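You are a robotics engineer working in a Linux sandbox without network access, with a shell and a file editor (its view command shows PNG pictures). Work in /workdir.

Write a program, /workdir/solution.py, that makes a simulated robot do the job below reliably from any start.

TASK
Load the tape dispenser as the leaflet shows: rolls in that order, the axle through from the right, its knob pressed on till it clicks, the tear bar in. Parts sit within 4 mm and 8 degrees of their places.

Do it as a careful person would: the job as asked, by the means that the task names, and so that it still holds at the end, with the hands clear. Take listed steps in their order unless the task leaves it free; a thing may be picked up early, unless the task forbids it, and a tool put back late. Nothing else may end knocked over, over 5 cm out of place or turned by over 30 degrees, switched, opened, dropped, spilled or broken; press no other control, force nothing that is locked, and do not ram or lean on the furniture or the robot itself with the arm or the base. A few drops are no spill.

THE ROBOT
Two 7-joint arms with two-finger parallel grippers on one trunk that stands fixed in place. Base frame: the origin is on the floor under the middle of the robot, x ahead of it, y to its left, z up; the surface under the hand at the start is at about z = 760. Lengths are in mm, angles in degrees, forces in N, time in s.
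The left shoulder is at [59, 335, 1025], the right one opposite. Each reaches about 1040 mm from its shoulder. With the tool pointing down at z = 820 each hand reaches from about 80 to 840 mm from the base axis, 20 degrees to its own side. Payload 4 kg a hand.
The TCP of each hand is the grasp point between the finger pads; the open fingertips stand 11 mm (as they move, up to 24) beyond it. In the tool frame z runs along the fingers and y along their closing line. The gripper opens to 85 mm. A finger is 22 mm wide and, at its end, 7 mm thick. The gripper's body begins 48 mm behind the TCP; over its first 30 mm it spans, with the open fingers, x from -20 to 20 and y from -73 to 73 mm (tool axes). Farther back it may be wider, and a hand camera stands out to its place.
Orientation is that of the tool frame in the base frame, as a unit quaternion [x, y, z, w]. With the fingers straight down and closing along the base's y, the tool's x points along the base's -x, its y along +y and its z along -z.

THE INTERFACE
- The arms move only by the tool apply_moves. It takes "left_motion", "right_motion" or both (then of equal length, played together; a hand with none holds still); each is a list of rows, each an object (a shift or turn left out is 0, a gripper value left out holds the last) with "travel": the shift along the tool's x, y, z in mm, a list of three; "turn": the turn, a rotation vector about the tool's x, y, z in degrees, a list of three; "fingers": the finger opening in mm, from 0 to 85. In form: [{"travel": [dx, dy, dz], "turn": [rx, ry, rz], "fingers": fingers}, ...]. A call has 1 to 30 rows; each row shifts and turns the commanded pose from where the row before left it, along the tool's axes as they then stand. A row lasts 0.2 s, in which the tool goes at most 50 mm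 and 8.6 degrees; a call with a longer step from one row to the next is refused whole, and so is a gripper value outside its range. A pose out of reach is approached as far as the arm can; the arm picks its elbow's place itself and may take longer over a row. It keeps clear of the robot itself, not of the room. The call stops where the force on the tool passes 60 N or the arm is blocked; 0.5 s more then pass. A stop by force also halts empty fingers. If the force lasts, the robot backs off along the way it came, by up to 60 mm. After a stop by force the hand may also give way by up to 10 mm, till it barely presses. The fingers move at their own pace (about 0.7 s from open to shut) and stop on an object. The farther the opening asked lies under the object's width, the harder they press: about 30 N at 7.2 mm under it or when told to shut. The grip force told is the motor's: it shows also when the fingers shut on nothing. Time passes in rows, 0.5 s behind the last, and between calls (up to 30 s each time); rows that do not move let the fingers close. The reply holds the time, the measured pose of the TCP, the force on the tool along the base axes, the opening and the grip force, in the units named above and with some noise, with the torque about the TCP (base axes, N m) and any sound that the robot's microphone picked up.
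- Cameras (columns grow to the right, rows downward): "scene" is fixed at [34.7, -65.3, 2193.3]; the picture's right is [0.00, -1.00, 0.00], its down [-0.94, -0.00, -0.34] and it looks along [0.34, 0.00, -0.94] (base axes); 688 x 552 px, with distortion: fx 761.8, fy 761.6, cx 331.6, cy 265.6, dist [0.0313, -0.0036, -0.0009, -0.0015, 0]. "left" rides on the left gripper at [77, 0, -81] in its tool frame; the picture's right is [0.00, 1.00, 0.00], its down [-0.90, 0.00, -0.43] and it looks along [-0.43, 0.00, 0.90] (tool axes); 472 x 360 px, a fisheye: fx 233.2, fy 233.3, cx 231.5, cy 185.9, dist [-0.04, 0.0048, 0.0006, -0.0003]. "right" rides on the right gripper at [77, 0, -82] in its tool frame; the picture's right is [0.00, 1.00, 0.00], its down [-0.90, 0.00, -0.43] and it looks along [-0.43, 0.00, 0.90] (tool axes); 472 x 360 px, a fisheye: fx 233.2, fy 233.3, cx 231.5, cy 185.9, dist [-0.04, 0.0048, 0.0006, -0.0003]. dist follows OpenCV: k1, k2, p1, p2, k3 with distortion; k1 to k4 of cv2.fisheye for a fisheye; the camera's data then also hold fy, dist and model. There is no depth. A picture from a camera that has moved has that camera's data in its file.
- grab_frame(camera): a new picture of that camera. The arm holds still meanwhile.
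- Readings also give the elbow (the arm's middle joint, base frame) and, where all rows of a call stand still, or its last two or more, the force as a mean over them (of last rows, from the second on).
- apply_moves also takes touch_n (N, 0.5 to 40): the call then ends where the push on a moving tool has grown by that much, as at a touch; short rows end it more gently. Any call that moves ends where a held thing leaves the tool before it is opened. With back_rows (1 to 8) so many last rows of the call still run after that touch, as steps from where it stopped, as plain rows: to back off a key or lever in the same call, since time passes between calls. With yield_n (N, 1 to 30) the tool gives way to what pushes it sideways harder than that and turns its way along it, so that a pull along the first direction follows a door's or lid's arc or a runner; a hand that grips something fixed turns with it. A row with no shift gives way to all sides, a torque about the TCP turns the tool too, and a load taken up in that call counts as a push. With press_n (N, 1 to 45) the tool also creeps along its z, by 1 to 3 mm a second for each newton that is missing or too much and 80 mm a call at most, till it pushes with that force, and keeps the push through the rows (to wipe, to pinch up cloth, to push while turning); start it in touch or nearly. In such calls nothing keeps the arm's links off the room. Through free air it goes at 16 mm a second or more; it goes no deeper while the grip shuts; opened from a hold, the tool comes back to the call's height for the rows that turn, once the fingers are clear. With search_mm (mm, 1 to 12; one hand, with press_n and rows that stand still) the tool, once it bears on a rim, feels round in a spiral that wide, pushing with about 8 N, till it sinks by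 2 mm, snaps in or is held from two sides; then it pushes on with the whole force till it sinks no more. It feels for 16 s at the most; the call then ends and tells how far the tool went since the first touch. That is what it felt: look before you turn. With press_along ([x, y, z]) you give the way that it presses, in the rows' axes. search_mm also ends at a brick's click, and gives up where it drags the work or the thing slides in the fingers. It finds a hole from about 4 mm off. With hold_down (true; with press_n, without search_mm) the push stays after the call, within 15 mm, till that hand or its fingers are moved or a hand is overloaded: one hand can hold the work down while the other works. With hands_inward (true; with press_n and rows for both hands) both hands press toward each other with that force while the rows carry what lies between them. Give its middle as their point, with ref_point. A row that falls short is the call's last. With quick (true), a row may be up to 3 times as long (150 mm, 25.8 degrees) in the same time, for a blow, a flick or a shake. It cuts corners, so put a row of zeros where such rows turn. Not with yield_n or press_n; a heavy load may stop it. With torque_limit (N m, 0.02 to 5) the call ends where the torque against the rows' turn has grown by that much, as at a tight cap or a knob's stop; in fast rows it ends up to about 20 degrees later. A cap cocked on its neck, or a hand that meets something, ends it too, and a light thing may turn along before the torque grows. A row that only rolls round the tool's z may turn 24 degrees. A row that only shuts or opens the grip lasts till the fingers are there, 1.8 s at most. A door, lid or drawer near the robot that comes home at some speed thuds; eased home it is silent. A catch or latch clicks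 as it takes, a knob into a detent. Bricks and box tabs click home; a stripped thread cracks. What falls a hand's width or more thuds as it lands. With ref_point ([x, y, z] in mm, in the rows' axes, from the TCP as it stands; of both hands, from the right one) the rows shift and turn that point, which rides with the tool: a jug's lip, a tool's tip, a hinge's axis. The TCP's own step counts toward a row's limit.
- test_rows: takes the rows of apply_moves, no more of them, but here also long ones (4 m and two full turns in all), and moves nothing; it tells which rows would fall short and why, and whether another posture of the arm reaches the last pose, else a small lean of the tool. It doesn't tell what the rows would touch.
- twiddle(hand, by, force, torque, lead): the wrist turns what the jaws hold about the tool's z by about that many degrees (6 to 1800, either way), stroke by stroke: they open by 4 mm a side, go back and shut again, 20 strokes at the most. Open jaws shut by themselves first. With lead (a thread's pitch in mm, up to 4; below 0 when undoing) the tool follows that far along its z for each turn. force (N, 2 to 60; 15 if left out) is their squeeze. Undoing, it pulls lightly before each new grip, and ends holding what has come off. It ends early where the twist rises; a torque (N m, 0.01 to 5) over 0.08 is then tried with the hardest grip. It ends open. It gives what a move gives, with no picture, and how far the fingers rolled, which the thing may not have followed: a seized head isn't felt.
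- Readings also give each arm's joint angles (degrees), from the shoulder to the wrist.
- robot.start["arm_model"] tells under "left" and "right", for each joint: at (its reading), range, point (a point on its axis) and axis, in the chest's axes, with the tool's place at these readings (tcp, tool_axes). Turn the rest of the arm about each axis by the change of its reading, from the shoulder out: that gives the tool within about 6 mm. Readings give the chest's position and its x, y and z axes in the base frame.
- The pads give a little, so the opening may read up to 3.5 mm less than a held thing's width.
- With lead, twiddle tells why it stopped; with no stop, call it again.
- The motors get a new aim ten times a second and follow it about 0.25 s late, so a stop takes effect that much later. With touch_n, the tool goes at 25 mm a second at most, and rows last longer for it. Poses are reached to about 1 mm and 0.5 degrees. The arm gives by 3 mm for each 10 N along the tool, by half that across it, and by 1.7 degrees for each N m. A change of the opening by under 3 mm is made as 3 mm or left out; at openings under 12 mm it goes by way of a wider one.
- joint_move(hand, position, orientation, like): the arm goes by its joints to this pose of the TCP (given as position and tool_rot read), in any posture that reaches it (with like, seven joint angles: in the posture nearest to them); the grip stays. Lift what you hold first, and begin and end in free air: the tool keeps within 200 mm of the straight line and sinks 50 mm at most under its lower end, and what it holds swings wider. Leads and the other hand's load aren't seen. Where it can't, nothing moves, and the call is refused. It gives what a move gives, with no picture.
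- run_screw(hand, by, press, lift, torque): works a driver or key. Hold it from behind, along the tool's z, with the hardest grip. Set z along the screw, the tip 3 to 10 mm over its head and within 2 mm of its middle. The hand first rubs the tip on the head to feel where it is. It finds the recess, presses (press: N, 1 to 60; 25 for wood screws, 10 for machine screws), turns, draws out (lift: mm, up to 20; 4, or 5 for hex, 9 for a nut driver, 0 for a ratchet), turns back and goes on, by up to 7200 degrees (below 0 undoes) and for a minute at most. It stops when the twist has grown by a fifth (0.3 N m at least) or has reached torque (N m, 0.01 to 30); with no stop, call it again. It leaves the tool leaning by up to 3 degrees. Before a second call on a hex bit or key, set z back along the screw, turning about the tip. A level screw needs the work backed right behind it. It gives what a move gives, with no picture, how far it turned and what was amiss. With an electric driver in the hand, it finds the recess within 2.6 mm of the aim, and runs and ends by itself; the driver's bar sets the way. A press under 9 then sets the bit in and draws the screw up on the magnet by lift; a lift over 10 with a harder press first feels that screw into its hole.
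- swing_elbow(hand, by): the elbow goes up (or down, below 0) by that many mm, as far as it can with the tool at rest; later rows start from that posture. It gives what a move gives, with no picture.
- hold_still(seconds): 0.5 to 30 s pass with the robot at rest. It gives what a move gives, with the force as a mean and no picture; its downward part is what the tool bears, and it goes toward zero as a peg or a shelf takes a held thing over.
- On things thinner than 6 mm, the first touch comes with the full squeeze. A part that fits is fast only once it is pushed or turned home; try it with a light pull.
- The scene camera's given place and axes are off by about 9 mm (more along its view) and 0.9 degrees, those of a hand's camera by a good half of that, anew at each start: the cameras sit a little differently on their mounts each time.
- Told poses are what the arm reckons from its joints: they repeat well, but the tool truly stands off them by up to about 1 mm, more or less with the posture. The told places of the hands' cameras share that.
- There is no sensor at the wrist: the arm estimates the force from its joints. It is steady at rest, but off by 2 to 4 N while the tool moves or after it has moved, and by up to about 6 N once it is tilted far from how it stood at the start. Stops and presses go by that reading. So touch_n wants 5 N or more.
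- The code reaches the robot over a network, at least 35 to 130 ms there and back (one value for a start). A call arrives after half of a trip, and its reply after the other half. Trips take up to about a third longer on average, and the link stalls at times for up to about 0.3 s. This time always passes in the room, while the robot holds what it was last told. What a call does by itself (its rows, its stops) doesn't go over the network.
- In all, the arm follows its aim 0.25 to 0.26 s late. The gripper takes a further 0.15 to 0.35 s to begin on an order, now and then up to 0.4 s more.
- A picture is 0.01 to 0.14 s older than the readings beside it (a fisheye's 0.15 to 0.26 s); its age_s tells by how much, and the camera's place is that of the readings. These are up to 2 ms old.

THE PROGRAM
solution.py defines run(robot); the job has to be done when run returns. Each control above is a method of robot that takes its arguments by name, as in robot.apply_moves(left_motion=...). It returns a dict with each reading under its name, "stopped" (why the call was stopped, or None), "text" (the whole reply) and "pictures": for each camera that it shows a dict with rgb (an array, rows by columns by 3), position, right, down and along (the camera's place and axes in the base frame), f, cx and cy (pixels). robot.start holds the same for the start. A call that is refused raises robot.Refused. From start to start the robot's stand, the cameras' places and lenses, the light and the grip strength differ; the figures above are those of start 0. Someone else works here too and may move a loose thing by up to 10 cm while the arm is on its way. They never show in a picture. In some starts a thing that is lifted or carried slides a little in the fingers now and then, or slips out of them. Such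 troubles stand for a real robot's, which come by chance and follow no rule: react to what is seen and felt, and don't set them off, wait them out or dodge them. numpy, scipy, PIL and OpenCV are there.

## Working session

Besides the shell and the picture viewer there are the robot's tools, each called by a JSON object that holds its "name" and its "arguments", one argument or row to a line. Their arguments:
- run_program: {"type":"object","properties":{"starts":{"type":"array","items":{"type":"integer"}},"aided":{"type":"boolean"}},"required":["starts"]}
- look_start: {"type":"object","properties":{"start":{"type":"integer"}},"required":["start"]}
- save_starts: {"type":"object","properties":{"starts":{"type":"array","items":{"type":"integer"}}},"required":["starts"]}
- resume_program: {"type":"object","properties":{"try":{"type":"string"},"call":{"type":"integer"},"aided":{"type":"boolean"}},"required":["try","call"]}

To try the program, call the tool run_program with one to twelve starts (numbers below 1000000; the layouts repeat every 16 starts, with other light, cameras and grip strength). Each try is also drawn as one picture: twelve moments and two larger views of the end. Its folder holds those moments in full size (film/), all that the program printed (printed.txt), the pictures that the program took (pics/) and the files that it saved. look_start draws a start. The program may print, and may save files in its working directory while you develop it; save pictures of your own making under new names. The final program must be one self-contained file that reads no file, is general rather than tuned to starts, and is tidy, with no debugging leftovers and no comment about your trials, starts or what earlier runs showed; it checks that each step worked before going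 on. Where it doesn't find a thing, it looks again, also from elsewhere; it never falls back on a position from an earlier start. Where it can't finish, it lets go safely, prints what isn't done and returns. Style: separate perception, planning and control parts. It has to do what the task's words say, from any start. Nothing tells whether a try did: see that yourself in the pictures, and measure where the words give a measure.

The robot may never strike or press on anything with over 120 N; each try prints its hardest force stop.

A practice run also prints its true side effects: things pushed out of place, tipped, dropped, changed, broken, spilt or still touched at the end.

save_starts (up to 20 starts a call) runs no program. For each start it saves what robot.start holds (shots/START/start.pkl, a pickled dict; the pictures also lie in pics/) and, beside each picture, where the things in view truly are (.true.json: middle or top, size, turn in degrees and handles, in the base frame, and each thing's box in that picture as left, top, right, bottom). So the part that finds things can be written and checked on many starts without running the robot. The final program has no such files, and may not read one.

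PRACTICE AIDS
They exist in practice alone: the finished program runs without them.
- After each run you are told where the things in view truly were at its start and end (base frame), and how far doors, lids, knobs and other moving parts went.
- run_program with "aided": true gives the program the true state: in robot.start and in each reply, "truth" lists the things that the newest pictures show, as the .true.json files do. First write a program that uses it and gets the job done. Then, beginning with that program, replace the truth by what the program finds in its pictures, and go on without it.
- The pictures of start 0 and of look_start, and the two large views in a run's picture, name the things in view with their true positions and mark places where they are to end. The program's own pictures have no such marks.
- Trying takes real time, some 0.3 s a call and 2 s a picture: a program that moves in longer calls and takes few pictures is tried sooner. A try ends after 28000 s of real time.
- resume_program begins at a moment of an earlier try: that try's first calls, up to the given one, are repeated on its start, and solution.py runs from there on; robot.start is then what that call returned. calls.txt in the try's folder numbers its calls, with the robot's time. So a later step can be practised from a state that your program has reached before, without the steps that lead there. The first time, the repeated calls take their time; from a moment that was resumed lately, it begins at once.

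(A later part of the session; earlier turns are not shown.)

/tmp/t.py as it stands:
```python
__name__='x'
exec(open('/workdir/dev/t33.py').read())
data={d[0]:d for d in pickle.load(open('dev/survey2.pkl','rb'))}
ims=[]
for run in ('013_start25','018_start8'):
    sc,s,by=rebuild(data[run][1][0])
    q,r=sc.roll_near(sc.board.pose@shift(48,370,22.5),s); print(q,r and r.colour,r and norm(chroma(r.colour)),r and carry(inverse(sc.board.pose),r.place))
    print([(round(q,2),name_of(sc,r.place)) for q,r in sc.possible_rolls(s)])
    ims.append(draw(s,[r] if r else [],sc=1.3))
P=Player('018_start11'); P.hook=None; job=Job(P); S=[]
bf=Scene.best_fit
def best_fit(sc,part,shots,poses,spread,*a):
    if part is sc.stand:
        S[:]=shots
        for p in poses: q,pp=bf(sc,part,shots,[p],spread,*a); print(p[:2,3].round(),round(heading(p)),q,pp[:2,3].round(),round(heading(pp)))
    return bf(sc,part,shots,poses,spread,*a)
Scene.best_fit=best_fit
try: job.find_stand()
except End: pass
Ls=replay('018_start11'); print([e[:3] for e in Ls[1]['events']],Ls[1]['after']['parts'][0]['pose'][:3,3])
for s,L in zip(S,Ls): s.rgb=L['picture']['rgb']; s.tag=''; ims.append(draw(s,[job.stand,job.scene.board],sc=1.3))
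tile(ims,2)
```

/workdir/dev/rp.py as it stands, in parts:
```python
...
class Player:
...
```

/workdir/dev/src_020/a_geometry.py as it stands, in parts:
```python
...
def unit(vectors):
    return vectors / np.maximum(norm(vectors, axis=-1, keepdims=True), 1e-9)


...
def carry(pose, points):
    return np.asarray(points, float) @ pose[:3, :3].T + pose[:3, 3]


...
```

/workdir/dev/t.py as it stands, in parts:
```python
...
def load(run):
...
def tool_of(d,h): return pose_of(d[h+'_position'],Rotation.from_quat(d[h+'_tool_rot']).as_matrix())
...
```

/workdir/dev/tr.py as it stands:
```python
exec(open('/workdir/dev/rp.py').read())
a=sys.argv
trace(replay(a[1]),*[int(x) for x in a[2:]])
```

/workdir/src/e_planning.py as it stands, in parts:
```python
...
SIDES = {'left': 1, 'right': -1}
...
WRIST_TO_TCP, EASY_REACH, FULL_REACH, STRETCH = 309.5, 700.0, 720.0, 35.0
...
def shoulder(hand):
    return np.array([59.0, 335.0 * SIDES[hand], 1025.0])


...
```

```bash
cd /workdir; cat src/c_perception.py; cat src/a_geometry.py
```

```text
# ----------------------------------------------------------------------------------------------
# Perception: pictures and outline fitting
# ----------------------------------------------------------------------------------------------

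class Thing:
    """Something with a shape and a pose. If it rides on a carrier, local is its pose on that."""

    def __init__(self, name, shape, pose=None):
        self.name, self.shape, self.local, self.carrier = name, shape, pose, None

    @property
    def pose(self):
        return self.carrier.pose @ self.local if self.carrier else self.local

    @pose.setter
    def pose(self, pose):
        self.local = inverse(self.carrier.pose) @ pose if self.carrier else pose

    @property
    def place(self):
        return self.pose[:3, 3]

    def put(self, local, carrier=None):
        self.local, self.carrier = local, carrier


def overlap(one, other):
    """How deep two things reach into each other; below 0 if they are apart."""
    depths = []
    for solid, visitor in ((one, other), (other, one)):
        points = carry(inverse(solid.pose) @ visitor.pose, np.vstack([prism.points for prism in visitor.shape]))
        depths += [prism.depth(points) for prism in solid.shape]
    return max(depths)


def camera_mount(picture, tool):
    """A hand's camera as a thing whose pose is given in the tool frame."""
    axes = np.array([picture['right'], picture['down'], picture['along']], float).T
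    return Thing('camera', [], inverse(tool) @ pose_of(picture['position'], Rotation.from_matrix(axes).as_matrix()))


class Shot:
    """A picture of a hand's fisheye camera."""

    def __init__(self, picture, mount, tool, opening):
        self.mount = mount
        self.gripper = Thing('gripper', gripper_shape(opening), tool)
        self.focal = np.array([picture['f'], picture['fy']])
        self.centre = np.array([picture['cx'], picture['cy']])
        self.lens = np.r_[picture['dist'][3::-1], 1.0]
        rgb = picture['rgb'].astype(np.float32)
        self.linear = cv2.GaussianBlur((rgb / 255) ** 2.2, (0, 0), 0.6)
        self.log = np.log(cv2.GaussianBlur(rgb, (0, 0), 0.7) + 10)

    @property
    def camera(self):
        return self.gripper.pose @ self.mount.pose

    def project(self, points):
        local = carry(inverse(self.camera), points)
        radius = np.hypot(local[..., 0], local[..., 1]) + 1e-9
        angle = np.minimum(np.arctan2(radius, local[..., 2]), 1.8)
        spread = angle * np.polyval(self.lens, angle ** 2) / radius
        return local[..., :2] * spread[..., None] * self.focal + self.centre

    def shows(self, pixels, margin=4):
        """Which pixels lie in the picture and in the lens's circle."""
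        size = np.array(self.log.shape[1::-1])
        return (np.all((pixels > margin) & (pixels < size - 1 - margin), axis=-1)
                & (norm(pixels - self.centre, axis=-1) < size[0] / 2 - 4 - margin))

    def overlooks(self, points, steepness):
        """Whether all the points are in the picture, with the sine of the view's slope at least steepness."""
        return self.shows(self.project(points)).all() and unit(self.camera[:3, 3] - points)[:, 2].min() >= steepness

    def surfaces(self, points, things):
        """For each prism of the things, how far before the points the line of sight meets it."""
        eye = self.camera[:3, 3]
        rays, ranges = unit(points - eye), norm(points - eye, axis=-1)
        for thing in things:
            local_eye, local_rays = carry(inverse(thing.pose), eye), rays @ thing.pose[:3, :3]
            for prism in thing.shape:
                yield thing, prism, ranges - prism.distance(local_eye, local_rays)

    def uncovered(self, things=()):
        """A mask of the pixels that show neither the gripper nor one of the things."""
        rows, columns = np.indices(self.log.shape[:2])
        mask = self.shows(np.stack([columns, rows], axis=-1), 1).astype(np.float32)
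        for thing in [self.gripper, *things]:
            for prism in thing.shape:
                pixels = self.project(carry(thing.pose, prism.points)).round().astype(np.int32)
                cv2.fillConvexPoly(mask, cv2.convexHull(pixels), 0)
        return cv2.erode(mask, np.ones((3, 3)), borderValue=0)

    def colours(self, points, things=()):
        """The log colours at those of the points that are in free view."""
        pixels = self.project(points).reshape(1, -1, 2)
        return sample(self.log, pixels)[sample(self.uncovered(things), pixels) > 0.5]


def sample(image, pixels):
    pixels = pixels.astype(np.float32)
    return cv2.remap(image, pixels[..., 0], pixels[..., 1], cv2.INTER_LINEAR, borderMode=cv2.BORDER_REPLICATE)


class Outline:
    """Points of a thing's outline where a shot should show them."""
    STEP, EDGES = 0.5, 4

    def __init__(self, thing, shot, others=()):
        self.thing, self.shot = thing, shot
        eye = carry(inverse(thing.pose), shot.camera[:3, 3])
        pieces = [(*prism.outline(eye), prism.tint) for prism in thing.shape if prism.tint]
        points, tangents, outward = (np.vstack([piece[i] for piece in pieces]) @ thing.pose[:3, :3].T
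                                     for i in range(3))
        points = points + thing.place
        tints = np.vstack([np.tile(piece[3], (len(piece[0]), 1)) for piece in pieces])

        keep = shot.shows(shot.project(points))
        for owner, prism, ahead in shot.surfaces(points + 0.8 * outward, dict.fromkeys([thing, shot.gripper, *others])):
            keep &= ahead < 2
            if owner is thing and prism.tint:
                keep &= np.isinf(ahead) | np.any(tints != prism.tint, axis=1)
        self.points, self.outward, self.tints = points[keep], outward[keep], tints[keep]
        self.pixels = shot.project(self.points)
        self.across = shot.project(self.points + self.outward) - self.pixels
        self.along = unit(shot.project(self.points + tangents[keep]) - self.pixels)

    def edges(self, span):
        """For each point the best edges within span pixels: their outward offsets and strengths.

        Log colour tells which steps belong to the material; linear colour tells just where they are.
        """
        if not len(self.points):
            return np.zeros((2, 0, self.EDGES))
        steps = np.arange(-span - 3, span + 3.01, self.STEP)
        line = self.pixels[:, None] + steps[:, None] * unit(self.across)[:, None]
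        log, linear = (sum(sample(image, line + k * self.along[:, None]) for k in (-1.5, 0, 1.5)) / 3
                       for image in (self.shot.log, self.shot.linear))
        level = np.einsum('nsc,nc->ns', log, self.tints)
        rise = np.maximum(level[:, :-8] - level[:, 8:], 0) * self.shot.shows(line[:, 4:-4], 2)
        if span <= 3:
            level = np.einsum('nsc,nc->ns', linear, self.tints / (linear.mean(1) + 0.002))
        slope = level[:, 1:-3] - level[:, 3:-1] + level[:, :-4] - level[:, 4:]
        before, here, after = slope[:, 1:-3], slope[:, 2:-2], slope[:, 3:-1]
        peak = (here > before) & (here >= after) & (here > 0)
        bend = np.where(peak, 4 * here - 2 * (before + after), np.inf)
        offsets = steps[4:-4] + self.STEP * (after - before) / bend
        strengths = peak * rise ** 2 / (rise ** 2 + 0.6)
        best = np.argsort(-strengths, axis=1)[:, :self.EDGES]
        return np.array([np.take_along_axis(values, best, 1) for values in (offsets, strengths)])

    def confirmed(self):
        """For each point, from 0 to 1, how well the picture shows an edge right there."""
        return agreement(*self.edges(3), np.zeros(len(self.points)), 1.2).max(1)

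    def sensitivity(self, target):
        """How many pixels each point moves outward for each part of a twist of the target."""
        if target is self.thing:
            frame, sign = target.pose, 1
        elif target is self.shot.mount:
            frame, sign = self.shot.camera, -1
        else:
            return np.zeros((len(self.points), 6))
        arms, outward = carry(inverse(frame), self.points), self.outward @ frame[:3, :3]
        return sign * norm(self.across, axis=1)[:, None] * np.hstack([outward, np.radians(np.cross(arms, outward))])


def agreement(offsets, strengths, moved, tolerance):
    """How well each edge agrees with an outline that has moved by so many pixels."""
    return strengths * np.exp(-0.5 * ((offsets - moved[..., None]) / tolerance) ** 2)


def support(thing, shot, others=()):
    """How much of a thing's outline the picture confirms; small if little of it is in view.

    The ends count as much as the sides, so that a long thing can't slip along itself unnoticed.
    """
    outline = Outline(thing, shot, others)
    confirmed = outline.confirmed()
    ends = np.abs(outline.outward @ thing.pose[:3, 1]) > 0.5
    whole = confirmed.sum() / max(len(confirmed), 1)
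    shares = [(confirmed[group].sum() + whole) / (group.sum() + 1) for group in (ends, ~ends)]
    return np.sqrt(np.prod(shares)) * min(len(confirmed) / 24, 1)


def fit(freedom, views, others=(), search=True):
    """Move targets (things or camera mounts) till the outlines lie on the pictures' edges.

    freedom gives for each target how far off it may be, as a twist in its own frame; views are
    pairs of a thing and a shot. With search the whole range is tried first.
    """
    spreads = np.concatenate(list(freedom.values())).astype(float)
    free = spreads > 0
    total = np.zeros(free.sum())
    passes = [(None, (2.5, 2, 1.5))] * search + [(6, (2.5, 1.8, 1.3)), (3, (1.2, 0.8, 0.8))]
    for span, tolerances in passes:
        outlines = [Outline(thing, shot, others) for thing, shot in views]
        effect = np.vstack([np.hstack([outline.sensitivity(target) for target in freedom]) for outline in outlines])
        effect = effect[:, free] * spreads[free]
        if len(effect) < 6:
            return
        reach = span or np.clip(np.ceil(np.percentile(np.abs(effect).sum(1), 75)), 7, 40)
        offsets, strengths = np.concatenate([outline.edges(reach) for outline in outlines], axis=1)
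        guesses = np.zeros((1, len(total))) if span else best_guesses(effect, offsets, strengths)
        change = settle(guesses, effect, offsets, strengths, tolerances, total)
        total += change
        steps = np.zeros(len(spreads))
        steps[free] = change * spreads[free]
        for target, step in zip(freedom, steps.reshape(-1, 6)):
            target.pose = target.pose @ twist(step)


def best_guesses(effect, offsets, strengths):
    guesses = np.random.default_rng(0).uniform(-1, 1, (1500, effect.shape[1]))
    guesses[0] = 0
    some = slice(None, None, len(effect) // 120 + 1)
    scores = agreement(offsets[some], strengths[some], guesses @ effect[some].T, 2.5).max(2).sum(1)
    return guesses[np.argsort(-scores)[:12]]


def settle(guesses, effect, offsets, strengths, tolerances, total):
    """Robust least squares from each guess, in units of the spreads; gives the best result."""
    for tolerance in np.repeat(tolerances, 3):
        votes = agreement(offsets, strengths, guesses @ effect.T, tolerance)
        weights = votes.max(2)
        aims = np.sum(votes * offsets, axis=2) / (votes.sum(2) + 1e-9)
        stiffness = (effect.T * weights[:, None]) @ effect + 2 * np.eye(len(total))
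        guesses = np.linalg.solve(stiffness, ((weights * aims) @ effect - 2 * total)[..., None])[..., 0]
    return guesses[agreement(offsets, strengths, guesses @ effect.T, tolerances[-1]).max(2).sum(1).argmax()]

"""Load a tape dispenser: rolls in the leaflet's order, the axle, its knob and the tear bar.

The hand cameras find every part by fitting its outline. Each part is looked at right before it
is picked, again in the fingers before it is put in, and once more after it has been let go.
Lengths are in mm, angles in degrees, forces in N; poses are 4 x 4 matrices in the base frame.
"""
import functools
import itertools
import operator
from collections import namedtuple

import cv2
import numpy as np
from scipy.optimize import linear_sum_assignment
from scipy.spatial.transform import Rotation


# ----------------------------------------------------------------------------------------------
# Geometry
# ----------------------------------------------------------------------------------------------

X, Y, Z = np.eye(3)
norm = np.linalg.norm
inverse = np.linalg.inv
first = operator.itemgetter(0)


def unit(vectors):
    return vectors / np.maximum(norm(vectors, axis=-1, keepdims=True), 1e-9)


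def pose_of(position=(0, 0, 0), axes=np.eye(3)):
    pose = np.eye(4)
    pose[:3, :3], pose[:3, 3] = axes, position
    return pose


def shift(x=0.0, y=0.0, z=0.0):
    return pose_of((x, y, z))


def turn(vector):
    """The pose that turns about a rotation vector."""
    return pose_of(axes=Rotation.from_rotvec(np.radians(vector)).as_matrix())


def twist(step):
    """The pose that shifts by the first three numbers and turns by the last three."""
    return shift(*step[:3]) @ turn(step[3:])


def step_between(start, end):
    """The twist, in the axes of start, that leads to end."""
    change = inverse(start) @ end
    return np.r_[change[:3, 3], np.degrees(Rotation.from_matrix(change[:3, :3]).as_rotvec())]


def carry(pose, points):
    return np.asarray(points, float) @ pose[:3, :3].T + pose[:3, 3]


def heading(pose):
    """How far a pose's x is turned about the vertical."""
    return np.degrees(np.arctan2(pose[1, 0], pose[0, 0]))


def upright(position, yaw=0.0):
    return shift(*position) @ turn(yaw * Z)
```

```bash
cd /workdir; cat runs/*024_start1/printed.txt 2>/dev/null | head -50; ls runs | tail -12; cat dev/drop.py; cat dev/calls.py; cat dev/ov.py; cat dev/all.sh
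```

```text
the knob: DROPPED at row 5
the knob: the knob is not where it was
the knob: the knob lies the other way round
the knob: there is no room to grip the knob
the knob: the knob lies the other way round
the knob: there is no room to grip the knob
the knob: the knob lies the other way round
the knob: joint_move was refused: it found no way there; nothing moved
the knob: joint_move was refused: it found no way there; nothing moved
the knob: joint_move was refused: it found no way there; nothing moved
letting go: stopped in row 8 (left hand): the held thing left the tool; the commanded pose is now the measured one
Not done: the knob, the tear bar, the final check, the spare rolls
023_start0
023_start1
023_start2
023_start4
024_start0
024_start1
024_start10
024_start14
024_start18
024_start3
024_start4
024_start7


# ---- development: forced drops ----
CHANCES = {'roll': 0.2, 'axle': 0.6, 'knob': 0.8, 'tear bar': 0.3}
_Job, _move = Job, Rig.move


class Job(_Job):
    def __init__(self, robot):
        super().__init__(robot)
        self.rng = np.random.default_rng(int(abs(self.left.mount.place.sum() * 1e4)) % 100000)
        self.tested, self.rig.drop = set(), None

    def pick(self, part, places):
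        super().pick(part, places)
        if part not in self.tested and self.rng.random() < CHANCES[part.name]:
            self.rig.drop = part, self.rng.random()
        self.tested.add(part)


def move(rig, **options):
    if not getattr(rig, 'drop', None) or not rig.drop[0].carrier.rows:
        return _move(rig, **options)
    (part, share), rig.drop = rig.drop, None
    arm = part.carrier
    k = int(share * max(len(arm.rows) - 2, 1))
    arm.rows = [dict(row) for row in arm.rows[:k + 3]] + [STILL] * 4 + [{'fingers': arm.grip.squeeze}]
    arm.rows[k]['fingers'] = 70
    _move(rig)
    rig.resume()
    return f'DROPPED at row {k}'


Rig.move = move
exec(open('/workdir/dev/rp.py').read())
P=Player(sys.argv[1]); lo,hi=int(sys.argv[2]),int(sys.argv[3])
for i,(n,a,r) in enumerate(P.calls):
    if not lo<=i+1<=hi: continue
    if isinstance(r,str): print(i+1,n,{k:np.round(v,2).tolist() if not isinstance(v,str) else v for k,v in a.items()},r); continue
    if n=='grab_frame': print(i+1,'look',a['camera']); continue
    hs=[h for h in SIDES if h+'_motion' in a or a.get('hand')==h]
    print(i+1,n[:5],{k:v for k,v in a.items() if k in('touch_n','press_n')},*[(h[0],len(a.get(h+'_motion',[])),coordinates(h,tool_of(r,h)).round().astype(int).tolist(),r[h+'_width'],np.round(r[h+'_joint angles']).astype(int).tolist()) for h in hs],(r['stopped'] or '')[:110])
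exec(open('/workdir/dev/rp.py').read())
# ov.py scale cols run:idx,idx ...
ims=[]
for spec in sys.argv[3:]:
    run,idx=spec.split(':'); Ls=replay(run)
    ims+=[overlay(Ls[int(i)],sc_=float(sys.argv[1])) for i in idx.split(',')]
tile(ims,int(sys.argv[2]))
#!/bin/sh
cd /workdir; ls -d runs/$1_start* | xargs -n1 basename | xargs -P2 -I{} sh -c 'python3 dev/tr.py {} > runs/{}/trace.txt 2>&1'
```

```bash
cd /workdir; grep -n "" runs/024_start1/trace.txt | tail -70 | cut -c1-170; cat dev/tr.py
```

```text
1:0 #3 8s l find_stand | #4 right  
2:1 #6 19s r find_stand | board 0.71 [526, -77, 772] | stand 0.62 [554, -57, 772]
3:2 #9 30s r calibrate<find_stand | 
4:3 #11 34s r calibrate<find_stand | 
5:4 #14 45s l calibrate<find_stand | 
6:5 #16 49s l calibrate<find_stand | 
7:6 #18 54s l view_board<read_order | 
8:7 #20 56s l view_board<read_order | 
9:8 #23 63s r view_board<read_order | 
10:9 #25 65s r view_board<read_order | 
11:10 #27 66s r view_board<read_order | 
12:11 #29 68s r view_board<read_order | tear bar 0.19 [487, 166, 784] | tear bar 0.73 [451, -97, 784] | tear bar 0.82 [450, -100, 784] | tear bar 0.81 [451, -100, 784] | 
13:12 #32 81s l read_order | panel 0.85 [670, 175, 815]
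14:13 #34 86s l aim_at<pick<pick<fetch<LR | roll4 0.77 [1.2, -1.4, -0.8] | #36 8  l:d[1.1, 0.2, 0.0] F[1, -1, 0]
15:14 #39 94s l look_at_held<hover<LR | roll4 0.79 [0.5, -0.5, 0.4] | stand 0.82 [0.5, 0.4, -0.0] | #41 8  l:d[-0.2, 0.1, -0.3] F[-1, 0, 1]
16:15 #43 99s l astray<confirm<LR | stand 0.82 [-0.3, -0.3, 0.0] | roll4 0.74 [-1.4, -0.5, 0.2]
17:16 #45 102s l aim_at<pick<pick<fetch<LR | roll3 0.78 [-0.1, -0.2, 0.7] | #47 8  l:d[0.7, 0.1, 0.0] F[0, 1, 0]
18:17 #50 109s l look_at_held<hover<LR | roll3 0.75 [-0.1, -0.5, 0.1] | stand 0.80 [0.3, -0.0, -0.1] | #52 8  l:d[0.1, 0.0, -0.1] F[0, 1, 1]
19:18 #54 114s l astray<confirm<LR | stand 0.84 [-0.4, -0.3, -0.0] | roll3 0.79 [-1.0, -0.7, -0.5]
20:19 #56 117s l aim_at<pick<pick<fetch<LR | roll2 0.81 [-0.1, -1.0, 0.9] | #58 8  l:d[0.7, 0.3, 0.1] F[1, 0, 1]
21:20 #61 125s l look_at_held<hover<LR | roll2 0.79 [0.7, 1.1, -1.0] | stand 0.79 [-0.1, 0.0, 0.0] | #63 8  l:d[0.1, 0.3, -0.7] F[1, 1, 0]
22:21 #65 130s l astray<confirm<LR | stand 0.79 [0.4, 0.1, -0.0] | roll2 0.73 [-0.2, -0.3, 0.6]
23:22 #67 133s l aim_at<pick<pick<fetch<LR | roll6 0.79 [0.3, -0.3, -0.3] | #69 8  l:d[-0.1, -0.0, -0.2] F[2, 0, 0]
24:23 #72 142s l look_at_held<hover<LR | roll6 0.73 [0.6, -0.2, 0.5] | stand 0.77 [-0.2, 0.1, 0.1] | #74 8  l:d[0.4, 0.2, -0.4] F[0, 1, 4]
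25:24 #76 146s l astray<confirm<LR | stand 0.79 [-0.2, 0.1, -0.0] | roll6 0.76 [-1.2, -0.3, -0.2]
26:25 #78 149s l aim_at<pick<pick<fetch<LR | roll7 0.89 [1.9, -0.7, 0.4] | #80 8  l:d[0.2, 0.7, -0.3] F[1, 0, 2]
27:26 #83 157s l look_at_held<hover<LR | roll7 0.76 [-0.5, 0.2, 0.1] | stand 0.69 [0.2, -0.3, -0.1] | stand 0.69 [0.2, -0.3, -0.1] | #85 8  l:d[0.6, 1.1, -0.0] F[2, -2, 1
28:27 #87 162s l astray<confirm<LR | stand 0.72 [0.3, -0.1, -0.0] | roll7 0.76 [-1.3, 0.6, 0.0]
29:28 #89 165s l aim_at<pick<pick<fetch<LR | roll1 0.80 [0.3, -0.5, -0.2] | #91 8  l:d[-0.0, -0.6, -0.3] F[0, 0, 0]
30:29 #94 174s l look_at_held<hover<LR | roll1 0.72 [0.7, 0.2, 0.3] | stand 0.74 [-0.2, -0.2, 0.1] | #96 8  l:d[0.2, 0.2, -0.2] F[1, 1, 0]
31:30 #98 178s l astray<confirm<LR | stand 0.76 [-0.1, -0.0, -0.0] | roll1 0.67 [-1.0, 0.3, 1.2]
32:31 #100 182s l aim_at<pick<pick<fetch<LR | roll5 0.82 [1.5, -0.1, 1.5] | #102 8  l:d[-0.4, -0.6, 0.2] F[1, 1, 1]
33:32 #105 190s l look_at_held<hover<LR | roll5 0.76 [0.4, -0.8, 0.1] | stand 0.73 [0.0, 0.4, 0.0] | #107 8  l:d[-0.2, 0.0, -0.3] F[1, 0, 0]
34:33 #109 195s l astray<confirm<LR | stand 0.88 [0.3, -0.2, 0.0] | roll5 0.67 [-1.4, -0.1, 0.8]
35:34 #111 199s l view_stand<astray<check_rolls | stand 0.75 [0.1, 0.8, 0.1] | roll4 0.78 [-1.6, -1.0, -0.4] | roll3 0.75 [-1.2, -0.8, -0.1] | roll2 0.68 [-0.5, -0.6, 0.6
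36:35 #114 206s r aim_at<pick<pick<fetch<thread_axle<insert_axle | axle 0.71 [-0.3, -0.4, 0.2] | #116 8  r:d[-0.2, -0.3, 0.4] F[1, 0, 1]
37:36 #119 214s r look_at_held<hover<thread_axle<insert_axle | axle 0.68 [-0.0, 0.5, 0.0, -1.5, 0.0, -0.1] | axle 0.72 [0.0, -0.9, -1.7, 0.5, 0.0, -0.1] | stand 0.75 [-0.
38:37 #122 223s l sight_axle<thread_axle<insert_axle | axle 0.57 [569, -379, 807] | #126 10  r:d[-0.2, -64.3, -0.5] F[1, -2, 0] | #127 10  r:d[0.2, -2.6, 0.3] F[1, -6, 2]
39:38 #130 246s r astray<confirm<insert_axle | stand 0.78 [0.1, 0.2, -0.1] | axle 0.69 [-0.1]
40:39 #133 251s l aim_at<pick<pick<fetch<press_knob | knob 0.82 [-0.4, -0.4, 2.0] | #135 8  l:d[-0.9, -0.1, 0.6] F[1, 0, 1] | "the knob: DROPPED at row 5"
41:40 #139 264s l view_board<recover<pick<pick<fetch<press_knob | knob 0.75 [570, 125, 779] | knob 0.75 [570, 125, 778]
42:41 #141 269s l examine<recover<pick<pick<fetch<press_knob | 
43:42 #143 273s l examine<recover<pick<pick<fetch<press_knob | 
44:43 #145 276s l examine<recover<pick<pick<fetch<press_knob | knob 0.70 [-1.8, 4.5, 1.4, -4.2, -0.2, 0.6] | knob 0.71 [568, 124, 783]
45:44 #147 283s l aim_at<pick<pick<fetch<press_knob | knob 0.00 [0.0, -0.0, 0.0, 0.0, -0.0, -0.0] | "the knob: the knob is not where it was"
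46:45 #149 286s l view_board<recover<pick<pick<fetch<press_knob | roll0 0.77 [0.1, 0.7, -0.3, -0.5, 0.0, 0.6] | knob 0.83 [491, 77, 784] | knob 0.86 [491, 77, 784]
47:46 #151 291s l examine<recover<pick<pick<fetch<press_knob | 
48:47 #153 294s l examine<recover<pick<pick<fetch<press_knob | 
49:48 #155 298s l examine<recover<pick<pick<fetch<press_knob | knob 0.78 [0.2, -0.6, -0.1, 0.6, 0.0, -0.2] | knob 0.78 [491, 77, 783]
50:49 #157 303s l aim_at<pick<pick<fetch<press_knob | knob 0.75 [-1.0, -2.1, -0.6, 0.9, -0.0, 0.7] | "the knob: the knob lies the other way round" | "the knob: there is n
51:50 #159 310s l view_board<recover<pick<pick<fetch<press_knob | knob 0.91 [491, 77, 784] | knob 0.91 [492, 77, 784]
52:51 #161 315s l examine<recover<pick<pick<fetch<press_knob | 
53:52 #163 318s l examine<recover<pick<pick<fetch<press_knob | 
54:53 #165 322s l examine<recover<pick<pick<fetch<press_knob | knob 0.79 [0.3, -0.3, 0.1, -1.0, -0.0, 0.2] | knob 0.79 [491, 77, 784]
55:54 #167 327s l aim_at<pick<pick<fetch<press_knob | knob 0.70 [-0.8, -1.9, -0.1, 1.3, -0.0, -0.0] | "the knob: the knob lies the other way round" | "the knob: there is 
56:55 #169 334s l view_board<recover<pick<pick<fetch<press_knob | knob 0.92 [491, 76, 784] | knob 0.91 [492, 76, 784]
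57:56 #171 338s l examine<recover<pick<pick<fetch<press_knob | 
58:57 #173 342s l examine<recover<pick<pick<fetch<press_knob | 
59:58 #175 345s l examine<recover<pick<pick<fetch<press_knob | knob 0.77 [-0.2, -0.4, -0.5, 0.9, 0.0, -0.6] | knob 0.77 [491, 77, 783]
60:59 #177 350s l aim_at<pick<pick<fetch<press_knob | knob 0.72 [-0.9, -1.8, -0.4, 1.8, -0.0, -0.0] | "the knob: the knob lies the other way round"
61:60 #180 362s r aim_at<pick<pick<fetch<press_knob | knob 0.61 [-2.3, 0.4, -0.2, 2.7, 0.0, -0.6] | #182 8  r:d[-1.0, 1.1, 2.3] F[-1, 3, 1] | #185 6  r:d[-0.5, -0.2, 2.0]
62:61 #189 385s l aim_at<pick<pick<fetch<press_knob | knob 0.83 [2.1, 4.0, 0.3] | #191 8  l:d[-0.6, 0.2, -0.0] F[0, 0, 2]
63:62 #194 393s l look_at_held<press_knob | knob 0.71 [0.0]
64:63 #196 396s r aim_at<hold_head<press_knob | stand 0.78 [-0.1, 0.0, -0.1] | axle 0.71 [-0.0] | #198 8  r:d[-0.0, 0.4, 0.4] F[-1, 0, 0] | "joint_move was refused: it fo
exec(open('/workdir/dev/rp.py').read())
a=sys.argv
trace(replay(a[1]),*[int(x) for x in a[2:]])
```

```bash
cd /workdir; python3 dev/calls.py 024_start1 130 225 | cut -c1-200; python3 - <<'E'
import pickle
s=pickle.load(open('/workdir/shots/0/start.pkl','rb'))
for h in ('left','right'):
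    print(h,[ (j['range']) for j in s['arm_model'][h]['joints']] if 'joints' in s['arm_model'][h] else s['arm_model'][h])
E
```

```text
130 look right
131 apply {} ('r', 10, [338, -480, 1000, 0, 0, 0, 270], 43.9, [-17, 4, 13, 111, -1, 65, 120]) 
132 apply {} ('l', 6, [464, 44, 857, 0, 0, 0, 269], 43.9, [38, 36, 4, 92, -2, 52, -122]) 
133 look left
134 apply {} ('l', 1, [463, 44, 845, 0, 0, 0, 271], 43.9, [38, 37, 4, 94, -3, 49, -123]) 
135 apply {'touch_n': 8} ('l', 8, [462, 44, 804, 0, 0, 0, 271], 43.9, [38, 41, 4, 96, -4, 43, -123]) 
136 apply {} ('l', 1, [462, 44, 805, 0, 0, 0, 271], 27.4, [38, 41, 4, 96, -4, 43, -123]) 
137 apply {} ('l', 13, [569, 89, 872, 0, 0, 0, 270], 0.0, [27, 43, 4, 76, -3, 62, -113]) 
138 apply {} ('l', 12, [435, 85, 910, 0, -21, 0, 180], 0.0, [8, 27, -47, 114, 53, 45, -88]) 
139 look left
140 apply {} ('l', 11, [558, 152, 878, 0, 0, 0, 110], 0.0, [-14, 63, -77, 82, 61, 83, 8]) 
141 look left
142 apply {} ('l', 13, [494, 122, 851, 0, -30, 0, 180], 0.0, [40, 28, 5, 124, 77, 16, -110]) 
143 look left
144 apply {} ('l', 14, [563, 98, 878, 0, 0, 0, 250], 0.0, [22, 42, -4, 77, 3, 62, -97]) 
145 look left
146 apply {} ('l', 17, [520, 110, 838, 12, -42, 0, 198], 44.3, [70, 42, 32, 120, 82, 18, -145]) 
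147 look left
148 apply {} ('l', 10, [436, 121, 900, 0, -20, 0, 180], 44.3, [33, 18, -6, 120, 30, 29, -63]) 
149 look left
150 apply {} ('l', 10, [480, 103, 889, 0, 0, 0, 110], 44.3, [-2, 42, -50, 93, 35, 62, 12]) 
151 look left
152 apply {} ('l', 13, [414, 75, 862, 0, -30, 0, 180], 44.3, [79, 28, 36, 128, 36, 11, -83]) 
153 look left
154 apply {} ('l', 14, [483, 50, 889, 0, 0, 0, 250], 44.3, [45, 36, 20, 88, -14, 58, -92]) 
155 look left
156 apply {} ('l', 13, [454, 42, 838, 30, -32, 0, 223], 44.3, [84, 51, 36, 98, 22, 48, -116]) 
157 look left
158 apply {} ('l', 14, [434, 76, 911, 0, -20, 0, 180], 44.3, [54, 20, 13, 114, 16, 32, -54]) 
159 look left
160 apply {} ('l', 10, [481, 100, 898, 0, 0, 0, 110], 44.3, [5, 37, -37, 92, 24, 60, 20]) 
161 look left
162 apply {} ('l', 12, [412, 75, 870, 0, -30, 0, 180], 44.3, [84, 27, 42, 128, 22, 10, -70]) 
163 look left
164 apply {} ('l', 14, [485, 52, 899, 0, 0, 0, 250], 44.3, [51, 37, 30, 87, -20, 62, -86]) 
165 look left
166 apply {} ('l', 13, [456, 42, 838, 31, -30, 0, 228], 44.3, [87, 55, 45, 95, 10, 49, -109]) 
167 look left
168 apply {} ('l', 14, [433, 75, 931, 0, -20, 0, 180], 44.3, [62, 18, 24, 113, 10, 35, -47]) 
169 look left
170 apply {} ('l', 10, [482, 97, 908, 0, 0, 0, 110], 44.3, [15, 33, -21, 91, 13, 59, 30]) 
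171 look left
172 apply {} ('l', 12, [409, 75, 880, 0, -30, 0, 180], 44.3, [88, 27, 47, 128, 11, 12, -58]) 
173 look left
174 apply {} ('l', 14, [486, 54, 909, 0, 0, 0, 250], 44.3, [57, 38, 40, 87, -26, 65, -82]) 
175 look left
176 apply {} ('l', 13, [454, 43, 837, 29, -33, 0, 222], 44.3, [92, 57, 53, 99, 2, 44, -98]) 
177 look left
178 apply {} ('l', 12, [339, 479, 1001, 0, 0, 0, 223], 44.3, [79, -20, 90, 113, 22, 69, -39]) 
179 apply {} ('r', 17, [455, 116, 829, -34, -33, 0, 315], 43.9, [65, 66, -9, 55, 49, 88, 49]) 
180 look right
181 apply {} ('r', 1, [463, 106, 822, -32, -30, 0, 315], 43.9, [62, 64, -10, 58, 48, 85, 50]) 
182 apply {'touch_n': 8} ('r', 9, [481, 86, 795, -32, -30, 0, 315], 43.9, [60, 65, -10, 62, 50, 80, 48]) 
183 apply {} ('r', 1, [483, 85, 796, -32, -31, 0, 315], 27.7, [60, 65, -9, 62, 50, 80, 48]) 
184 apply {} ('r', 23, [463, 32, 834, 45, -1, 0, 269], 27.7, [-15, 59, -55, 110, 10, 11, 64]) 
185 apply {'touch_n': 6} ('r', 8, [462, 31, 800, 45, -1, 0, 269], 27.7, [-13, 62, -52, 110, 12, 7, 65]) 
186 apply {} ('r', 4, [461, -8, 838, 45, -1, 0, 269], 43.9, [-21, 58, -57, 113, 12, 13, 66]) 
187 apply {} ('r', 13, [341, -480, 1002, 0, 0, 0, 269], 43.9, [-90, 19, -78, 109, 20, 68, 94]) 
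188 apply {} ('l', 13, [463, 44, 859, 0, 0, 0, 269], 44.3, [175, -60, 104, 94, 60, 75, -171]) 
189 look left
190 apply {} ('l', 1, [464, 47, 843, 0, 0, 0, 269], 44.3, [175, -61, 105, 95, 61, 74, -171]) 
191 apply {'touch_n': 8} ('l', 8, [465, 48, 804, 0, 0, 0, 269], 44.3, [175, -66, 106, 96, 66, 72, -173]) 
192 apply {} ('l', 1, [465, 48, 804, 0, 0, 0, 269], 27.7, [175, -66, 106, 97, 66, 72, -173]) 
193 apply {} ('l', 9, [570, 89, 871, 0, 0, 0, 270], 27.7, [172, -65, 104, 77, 62, 84, -153]) 
194 look left
195 apply {} ('r', 12, [570, -170, 876, 0, 0, 0, 270], 47.9, [-8, 49, -48, 81, 38, 67, 45]) 
196 look right
197 apply {} ('r', 1, [570, -171, 862, 0, 0, 0, 270], 47.9, [-8, 50, -48, 82, 38, 65, 44]) 
198 apply {'touch_n': 8} ('r', 8, [569, -171, 822, 0, 0, 0, 270], 47.9, [-7, 53, -46, 84, 42, 61, 42]) 
199 apply {} ('r', 1, [569, -171, 822, 0, 0, 0, 270], 27.7, [-7, 53, -46, 84, 42, 61, 42]) 
200 apply {} ('l', 6, [570, 60, 890, 0, 0, 0, 270], 27.7, [175, -68, 96, 72, 68, 92, -157]) 
201 apply {} ('l', 3, [569, 89, 989, 0, 0, 0, 270], 27.7, [173, -60, 92, 66, 62, 100, -151]) 
202 joint_move {'hand': 'left', 'position': [569.76, 29.34, 960.0], 'orientation': [0.71, 0.71, -0.0, 0.0], 'like': [30.9, 40.0, 0.0, 70.0, 0.0, 70.0, -120.76]} it found no way there; nothing moved
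203 apply {} ('r', 4, [569, -171, 878, 0, 0, 0, 270], 43.9, [-8, 49, -48, 81, 38, 67, 44]) 
204 apply {} ('r', 10, [340, -480, 1000, 0, 0, 0, 270], 43.9, [-91, 18, -78, 109, 20, 68, 96]) 
205 apply {} ('l', 7, [465, 77, 848, 0, 0, 0, 269], 27.7, [170, -67, 95, 98, 68, 82, -173]) 
206 apply {} ('l', 4, [465, 107, 988, 0, 0, 0, 269], 27.7, [164, -53, 89, 89, 53, 92, -162]) 
207 joint_move {'hand': 'left', 'position': [465.26, 47.92, 960.0], 'orientation': [0.71, 0.7, -0.0, 0.0], 'like': [35.25, 40.0, 0.0, 70.0, 0.0, 70.0, -124.0]} it found no way there; nothing moved
208 apply {} ('l', 6, [570, 119, 880, 0, 0, 0, 270], 27.7, [167, -66, 99, 80, 64, 86, -154]) 
209 apply {} ('l', 3, [570, 148, 988, 0, 0, 0, 270], 27.7, [165, -58, 94, 71, 58, 97, -147]) 
210 joint_move {'hand': 'left', 'position': [569.9, 89.34, 960.0], 'orientation': [0.71, 0.71, -0.0, 0.0], 'like': [25.68, 40.0, 0.0, 70.0, 0.0, 70.0, -115.54]} it found no way there; nothing moved
211 apply {} ('l', 8, [465, 77, 847, 0, 0, 0, 269], 0.0, [170, -63, 100, 98, 64, 77, -172]) stopped in row 8 (left hand): the held thing left the tool; the commanded pose is now the measured one
212 apply {} ('l', 12, [341, 480, 1001, 0, 0, 0, 269], 0.0, [97, -59, 62, 112, 50, 101, -129]) 
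left {'at': [-14.4, 26.25, -45.68, 79.65, 18.67, 81.77, 149.03], 'range': [[-175.0, 175.0], [-126.0, 126.0], [-175.0, 175.0], [2.0, 145.0], [-175.0, 175.0], [-117.0, 117.0], [-175.0, 175.0]], 'point': [[60.0, 330.0, -128.4], [58.7, 335.2, 0.0], [147.2, 364.5, 188.7], [234.5, 382.3, 379.4], [408.6, 270.9, 351.6], [498.4, 216.9, 336.5], [498.4, 216.8, 169.0]], 'axis': [[0.0, 0.0, -1.0], [-0.2486, 0.9686, 0.0], [0.4284, 0.1099, 0.8969], [0.4479, 0.8362, -0.3164], [0.849, -0.5088, -0.1429], [0.5141, 0.8577, 0.0004], [0.0005, 0.0002, -1.0]], 'slides': [False, False, False, False, False, False, False], 'tcp': [498.5, 216.8, 27.0], 'tool_axes': [[-1.0, -0.0006, -0.0005], [-0.0006, 1.0, 0.0002], [0.0005, 0.0002, -1.0]]}
right {'at': [-4.59, 18.0, -40.97, 83.4, 11.76, 82.97, 143.61], 'range': [[-175.0, 175.0], [-126.0, 126.0], [-175.0, 175.0], [2.0, 145.0], [-175.0, 175.0], [-117.0, 117.0], [-175.0, 175.0]], 'point': [[60.0, -330.0, -128.4], [59.6, -335.4, 0.0], [123.9, -346.9, 200.1], [185.1, -347.0, 401.5], [348.0, -219.1, 377.2], [432.4, -156.5, 364.3], [432.3, -156.3, 196.8]], 'axis': [[0.0, 0.0, 1.0], [0.08, 0.9968, 0.0], [-0.308, 0.0247, -0.9511], [-0.5611, 0.8026, 0.2026], [-0.7986, -0.5892, 0.1224], [-0.5937, 0.8047, 0.0003], [0.0002, -0.0002, 1.0]], 'slides': [False, False, False, False, False, False, False], 'tcp': [432.3, -156.3, 54.8], 'tool_axes': [[-1.0, -0.0005, 0.0002], [-0.0005, 1.0, 0.0002], [-0.0002, 0.0002, -1.0]]}
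```

```bash
cd /workdir; cat > dev/t60.py <<'E'
exec(open('/workdir/dev/rp.py').read())
import glob,os
def swivel(r,h):
    tool=tool_of(r,h); w=carry(tool,-WRIST_TO_TCP*Z)-shoulder(h); e=np.array(r[h+'_elbow'])-shoulder(h)
    a=unit(w); up=unit(Z-a*(a@Z)); side=np.cross(a,up)
    return np.degrees(np.arctan2(e@side,e@up))*SIDES[h]
for d in sorted(glob.glob('/workdir/runs/02[0-4]_start*')):
    run=os.path.basename(d)
    try: P=Player(run)
    except Exception as e: print(run,'x'); continue
    out=[]
    for h in SIDES:
        rs=[r for n,a,r in P.calls[6:] if isinstance(r,dict) and h+'_elbow' in r]
        s=[swivel(r,h) for r in rs]; j=np.array([r[h+'_joint angles'] for r in rs])
        out.append(f"{h[0]} sw {min(s):4.0f}..{max(s):4.0f} j1 {j[:,0].min():4.0f}..{j[:,0].max():4.0f} j2min {j[:,1].min():4.0f} j5 {abs(j[:,4]).max():4.0f} j7 {abs(j[:,6]).max():4.0f}")
    print(run,len(P.calls),*out,sep=' | ')
E
timeout 500 python3 dev/t60.py
```

```text
020_start11 | 180 | l sw  -37..  52 j1  -40..  80 j2min    4 j5   42 j7  120 | r sw  -62..  39 j1  -83..  56 j2min    2 j5   59 j7  119
020_start29 | 183 | l sw  -39..  53 j1  -41..  82 j2min    4 j5   42 j7  117 | r sw  -28..  40 j1  -39..  51 j2min    2 j5   42 j7  117
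020_start30 | 172 | l sw  -31..  51 j1  -32..  79 j2min    4 j5   34 j7  120 | r sw  -40..  44 j1  -84..  56 j2min    2 j5   46 j7  120
020_start32 | 173 | l sw  -39..  39 j1  -44..  90 j2min    4 j5   38 j7  125 | r sw  -44..  41 j1  -93..  64 j2min    2 j5   48 j7  122
020_start33 | 175 | l sw  -45..  35 j1  -86..  95 j2min    4 j5   51 j7  134 | r sw  -29..  66 j1  -17..  82 j2min    2 j5   61 j7  120
020_start36 | 178 | l sw  -36..  52 j1  -18..  84 j2min    4 j5   40 j7  110 | r sw  -33..  42 j1  -38..  52 j2min    2 j5   44 j7  118
020_start38 | 173 | l sw  -44..  34 j1  -52..  88 j2min    4 j5   43 j7  126 | r sw  -41..  45 j1  -92..  64 j2min    2 j5   47 j7  122
020_start39 | 190 | l sw  -58..  35 j1  -90..  83 j2min    4 j5   70 j7  135 | r sw  -29..  65 j1   -7..  91 j2min    2 j5   60 j7  123
021_start0 | 112 | l sw  -41..  39 j1  -30..  64 j2min    4 j5   46 j7  119 | r sw  -29..  45 j1  -19..  73 j2min    1 j5   44 j7   99
021_start1 | 61 | l sw  -39..  46 j1  -27..  74 j2min    4 j5   50 j7  119 | r sw  -42..  39 j1  -92..  67 j2min    2 j5   46 j7   95
021_start2 | 306 | l sw  -37..  22 j1  -30..  49 j2min    4 j5   43 j7  120 | r sw  -30..  52 j1  -18..  71 j2min    2 j5   55 j7  119
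021_start3 | 328 | l sw  -33..  25 j1  -28..  61 j2min    4 j5   35 j7  122 | r sw  -30..  41 j1  -29..  79 j2min    2 j5   57 j7   85
021_start4 | 165 | l sw  -38..  21 j1  -19..  44 j2min    4 j5   41 j7  109 | r sw  -32..  64 j1   -7..  74 j2min    2 j5   59 j7  103
021_start5 | 577 | l sw  -40..  53 j1  -37..  60 j2min    4 j5   54 j7  120 | r sw  -65..  41 j1  -92..  50 j2min    2 j5   79 j7  124
022_start0 | 695 | l sw  -41..  68 j1  -36..  89 j2min    4 j5   63 j7  120 | r sw  -36..  53 j1  -74..  70 j2min    2 j5   55 j7  121
022_start1 | 221 | l sw  -60..  35 j1  -91..  94 j2min    4 j5   65 j7  125 | r sw  -53..  39 j1  -86..  72 j2min    2 j5   50 j7  119
022_start2 | 206 | l sw  -34..  45 j1  -30..  77 j2min    4 j5   38 j7  130 | r sw  -43..  56 j1  -68..  55 j2min    2 j5   57 j7  117
022_start3 | 222 | l sw  -36..  43 j1  -33.. 102 j2min  -23 j5  116 j7  162 | r sw  -52..  37 j1  -80..  58 j2min    2 j5   54 j7  123
022_start4 | 543 | l sw  -40..  48 j1  -90..  83 j2min    4 j5   50 j7  109 | r sw  -36..  56 j1  -84..  52 j2min    2 j5   52 j7  120
022_start5 | 224 | l sw  -37..  47 j1  -40..  78 j2min    4 j5   42 j7  123 | r sw  -39..  55 j1  -54..  62 j2min    2 j5   53 j7  119
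022_start6 | 286 | l sw  -41..  37 j1  -38..  88 j2min    4 j5   47 j7  126 | r sw  -42..  55 j1  -80..  69 j2min    2 j5   70 j7  121
022_start8 | 237 | l sw  -37..  40 j1  -53..  77 j2min    4 j5   43 j7  131 | r sw  -40..  50 j1  -59..  49 j2min    2 j5   54 j7  120
023_start0 | 73 | l sw  -41..  25 j1  -36..  58 j2min    4 j5   40 j7  120 | r sw  -29..  43 j1   -7..  65 j2min    2 j5   64 j7  136
023_start1 | 69 | l sw  -41..  23 j1  -58..  50 j2min    4 j5   40 j7  119 | r sw  -24..  39 j1   -9..  66 j2min    2 j5   65 j7  145
023_start2 | 69 | l sw  -48..  36 j1  -74..  51 j2min    4 j5   47 j7  120 | r sw  -29..  46 j1  -16..  54 j2min    2 j5   62 j7  123
023_start4 | 146 | l sw  -70..  31 j1  -32..  43 j2min    4 j5   52 j7  127 | r sw  -49..  53 j1   -7..  72 j2min    2 j5   61 j7  145
024_start0 | 237 | l sw  -64..  44 j1  -92..  92 j2min    4 j5   56 j7  159 | r sw  -32..  54 j1  -74..  68 j2min    2 j5   51 j7  121
024_start1 | 212 | l sw  -84..  41 j1  -22.. 175 j2min  -68 j5   82 j7  173 | r sw  -47..  66 j1  -91..  84 j2min    2 j5   61 j7  120
024_start10 | 229 | l sw  -64..  42 j1  -88..  79 j2min    4 j5   51 j7  134 | r sw  -31..  57 j1  -59..  67 j2min    2 j5   77 j7  118
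024_start14 | 205 | l sw  -34..  53 j1  -36..  78 j2min    4 j5   39 j7  118 | r sw  -37..  39 j1  -55..  57 j2min    2 j5   42 j7  120
024_start18 | 376 | l sw  -42.. 102 j1  -30..  83 j2min    4 j5   77 j7  127 | r sw  -54..  46 j1  -91..  56 j2min    2 j5   63 j7  120
024_start3 | 213 | l sw  -69..  25 j1  -91..  60 j2min    4 j5  117 j7  160 | r sw  -52..  37 j1  -76..  66 j2min    2 j5   54 j7  123
024_start4 | 223 | l sw  -71..  47 j1  -21.. 113 j2min   -7 j5   52 j7  129 | r sw  -32..  56 j1  -18..  53 j2min    2 j5   52 j7  120
024_start7 | 170 | l sw  -39..  33 j1  -93..  94 j2min    4 j5   54 j7  137 | r sw  -24..  43 j1  -37..  68 j2min    2 j5   42 j7  118
```

View /workdir/start0/pics/000_scene.png

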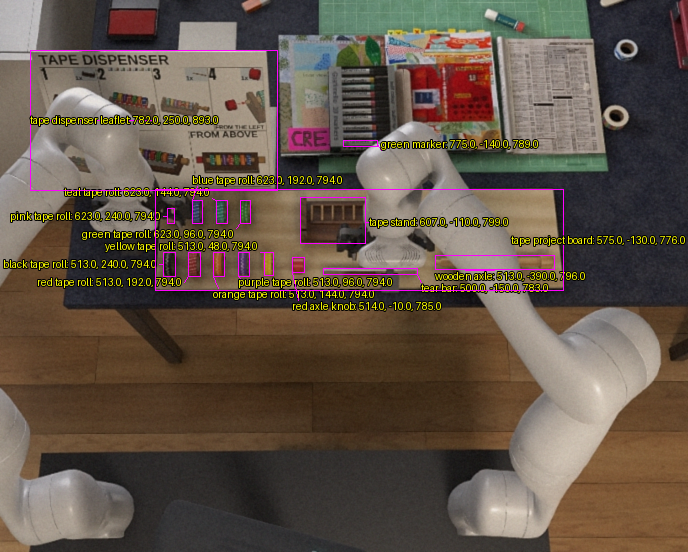

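```bash
cd /workdir; timeout 500 python3 dev/ov.py 1.2 3 024_start1:43,44,45,47,49,60
```

```text
(no output)
```

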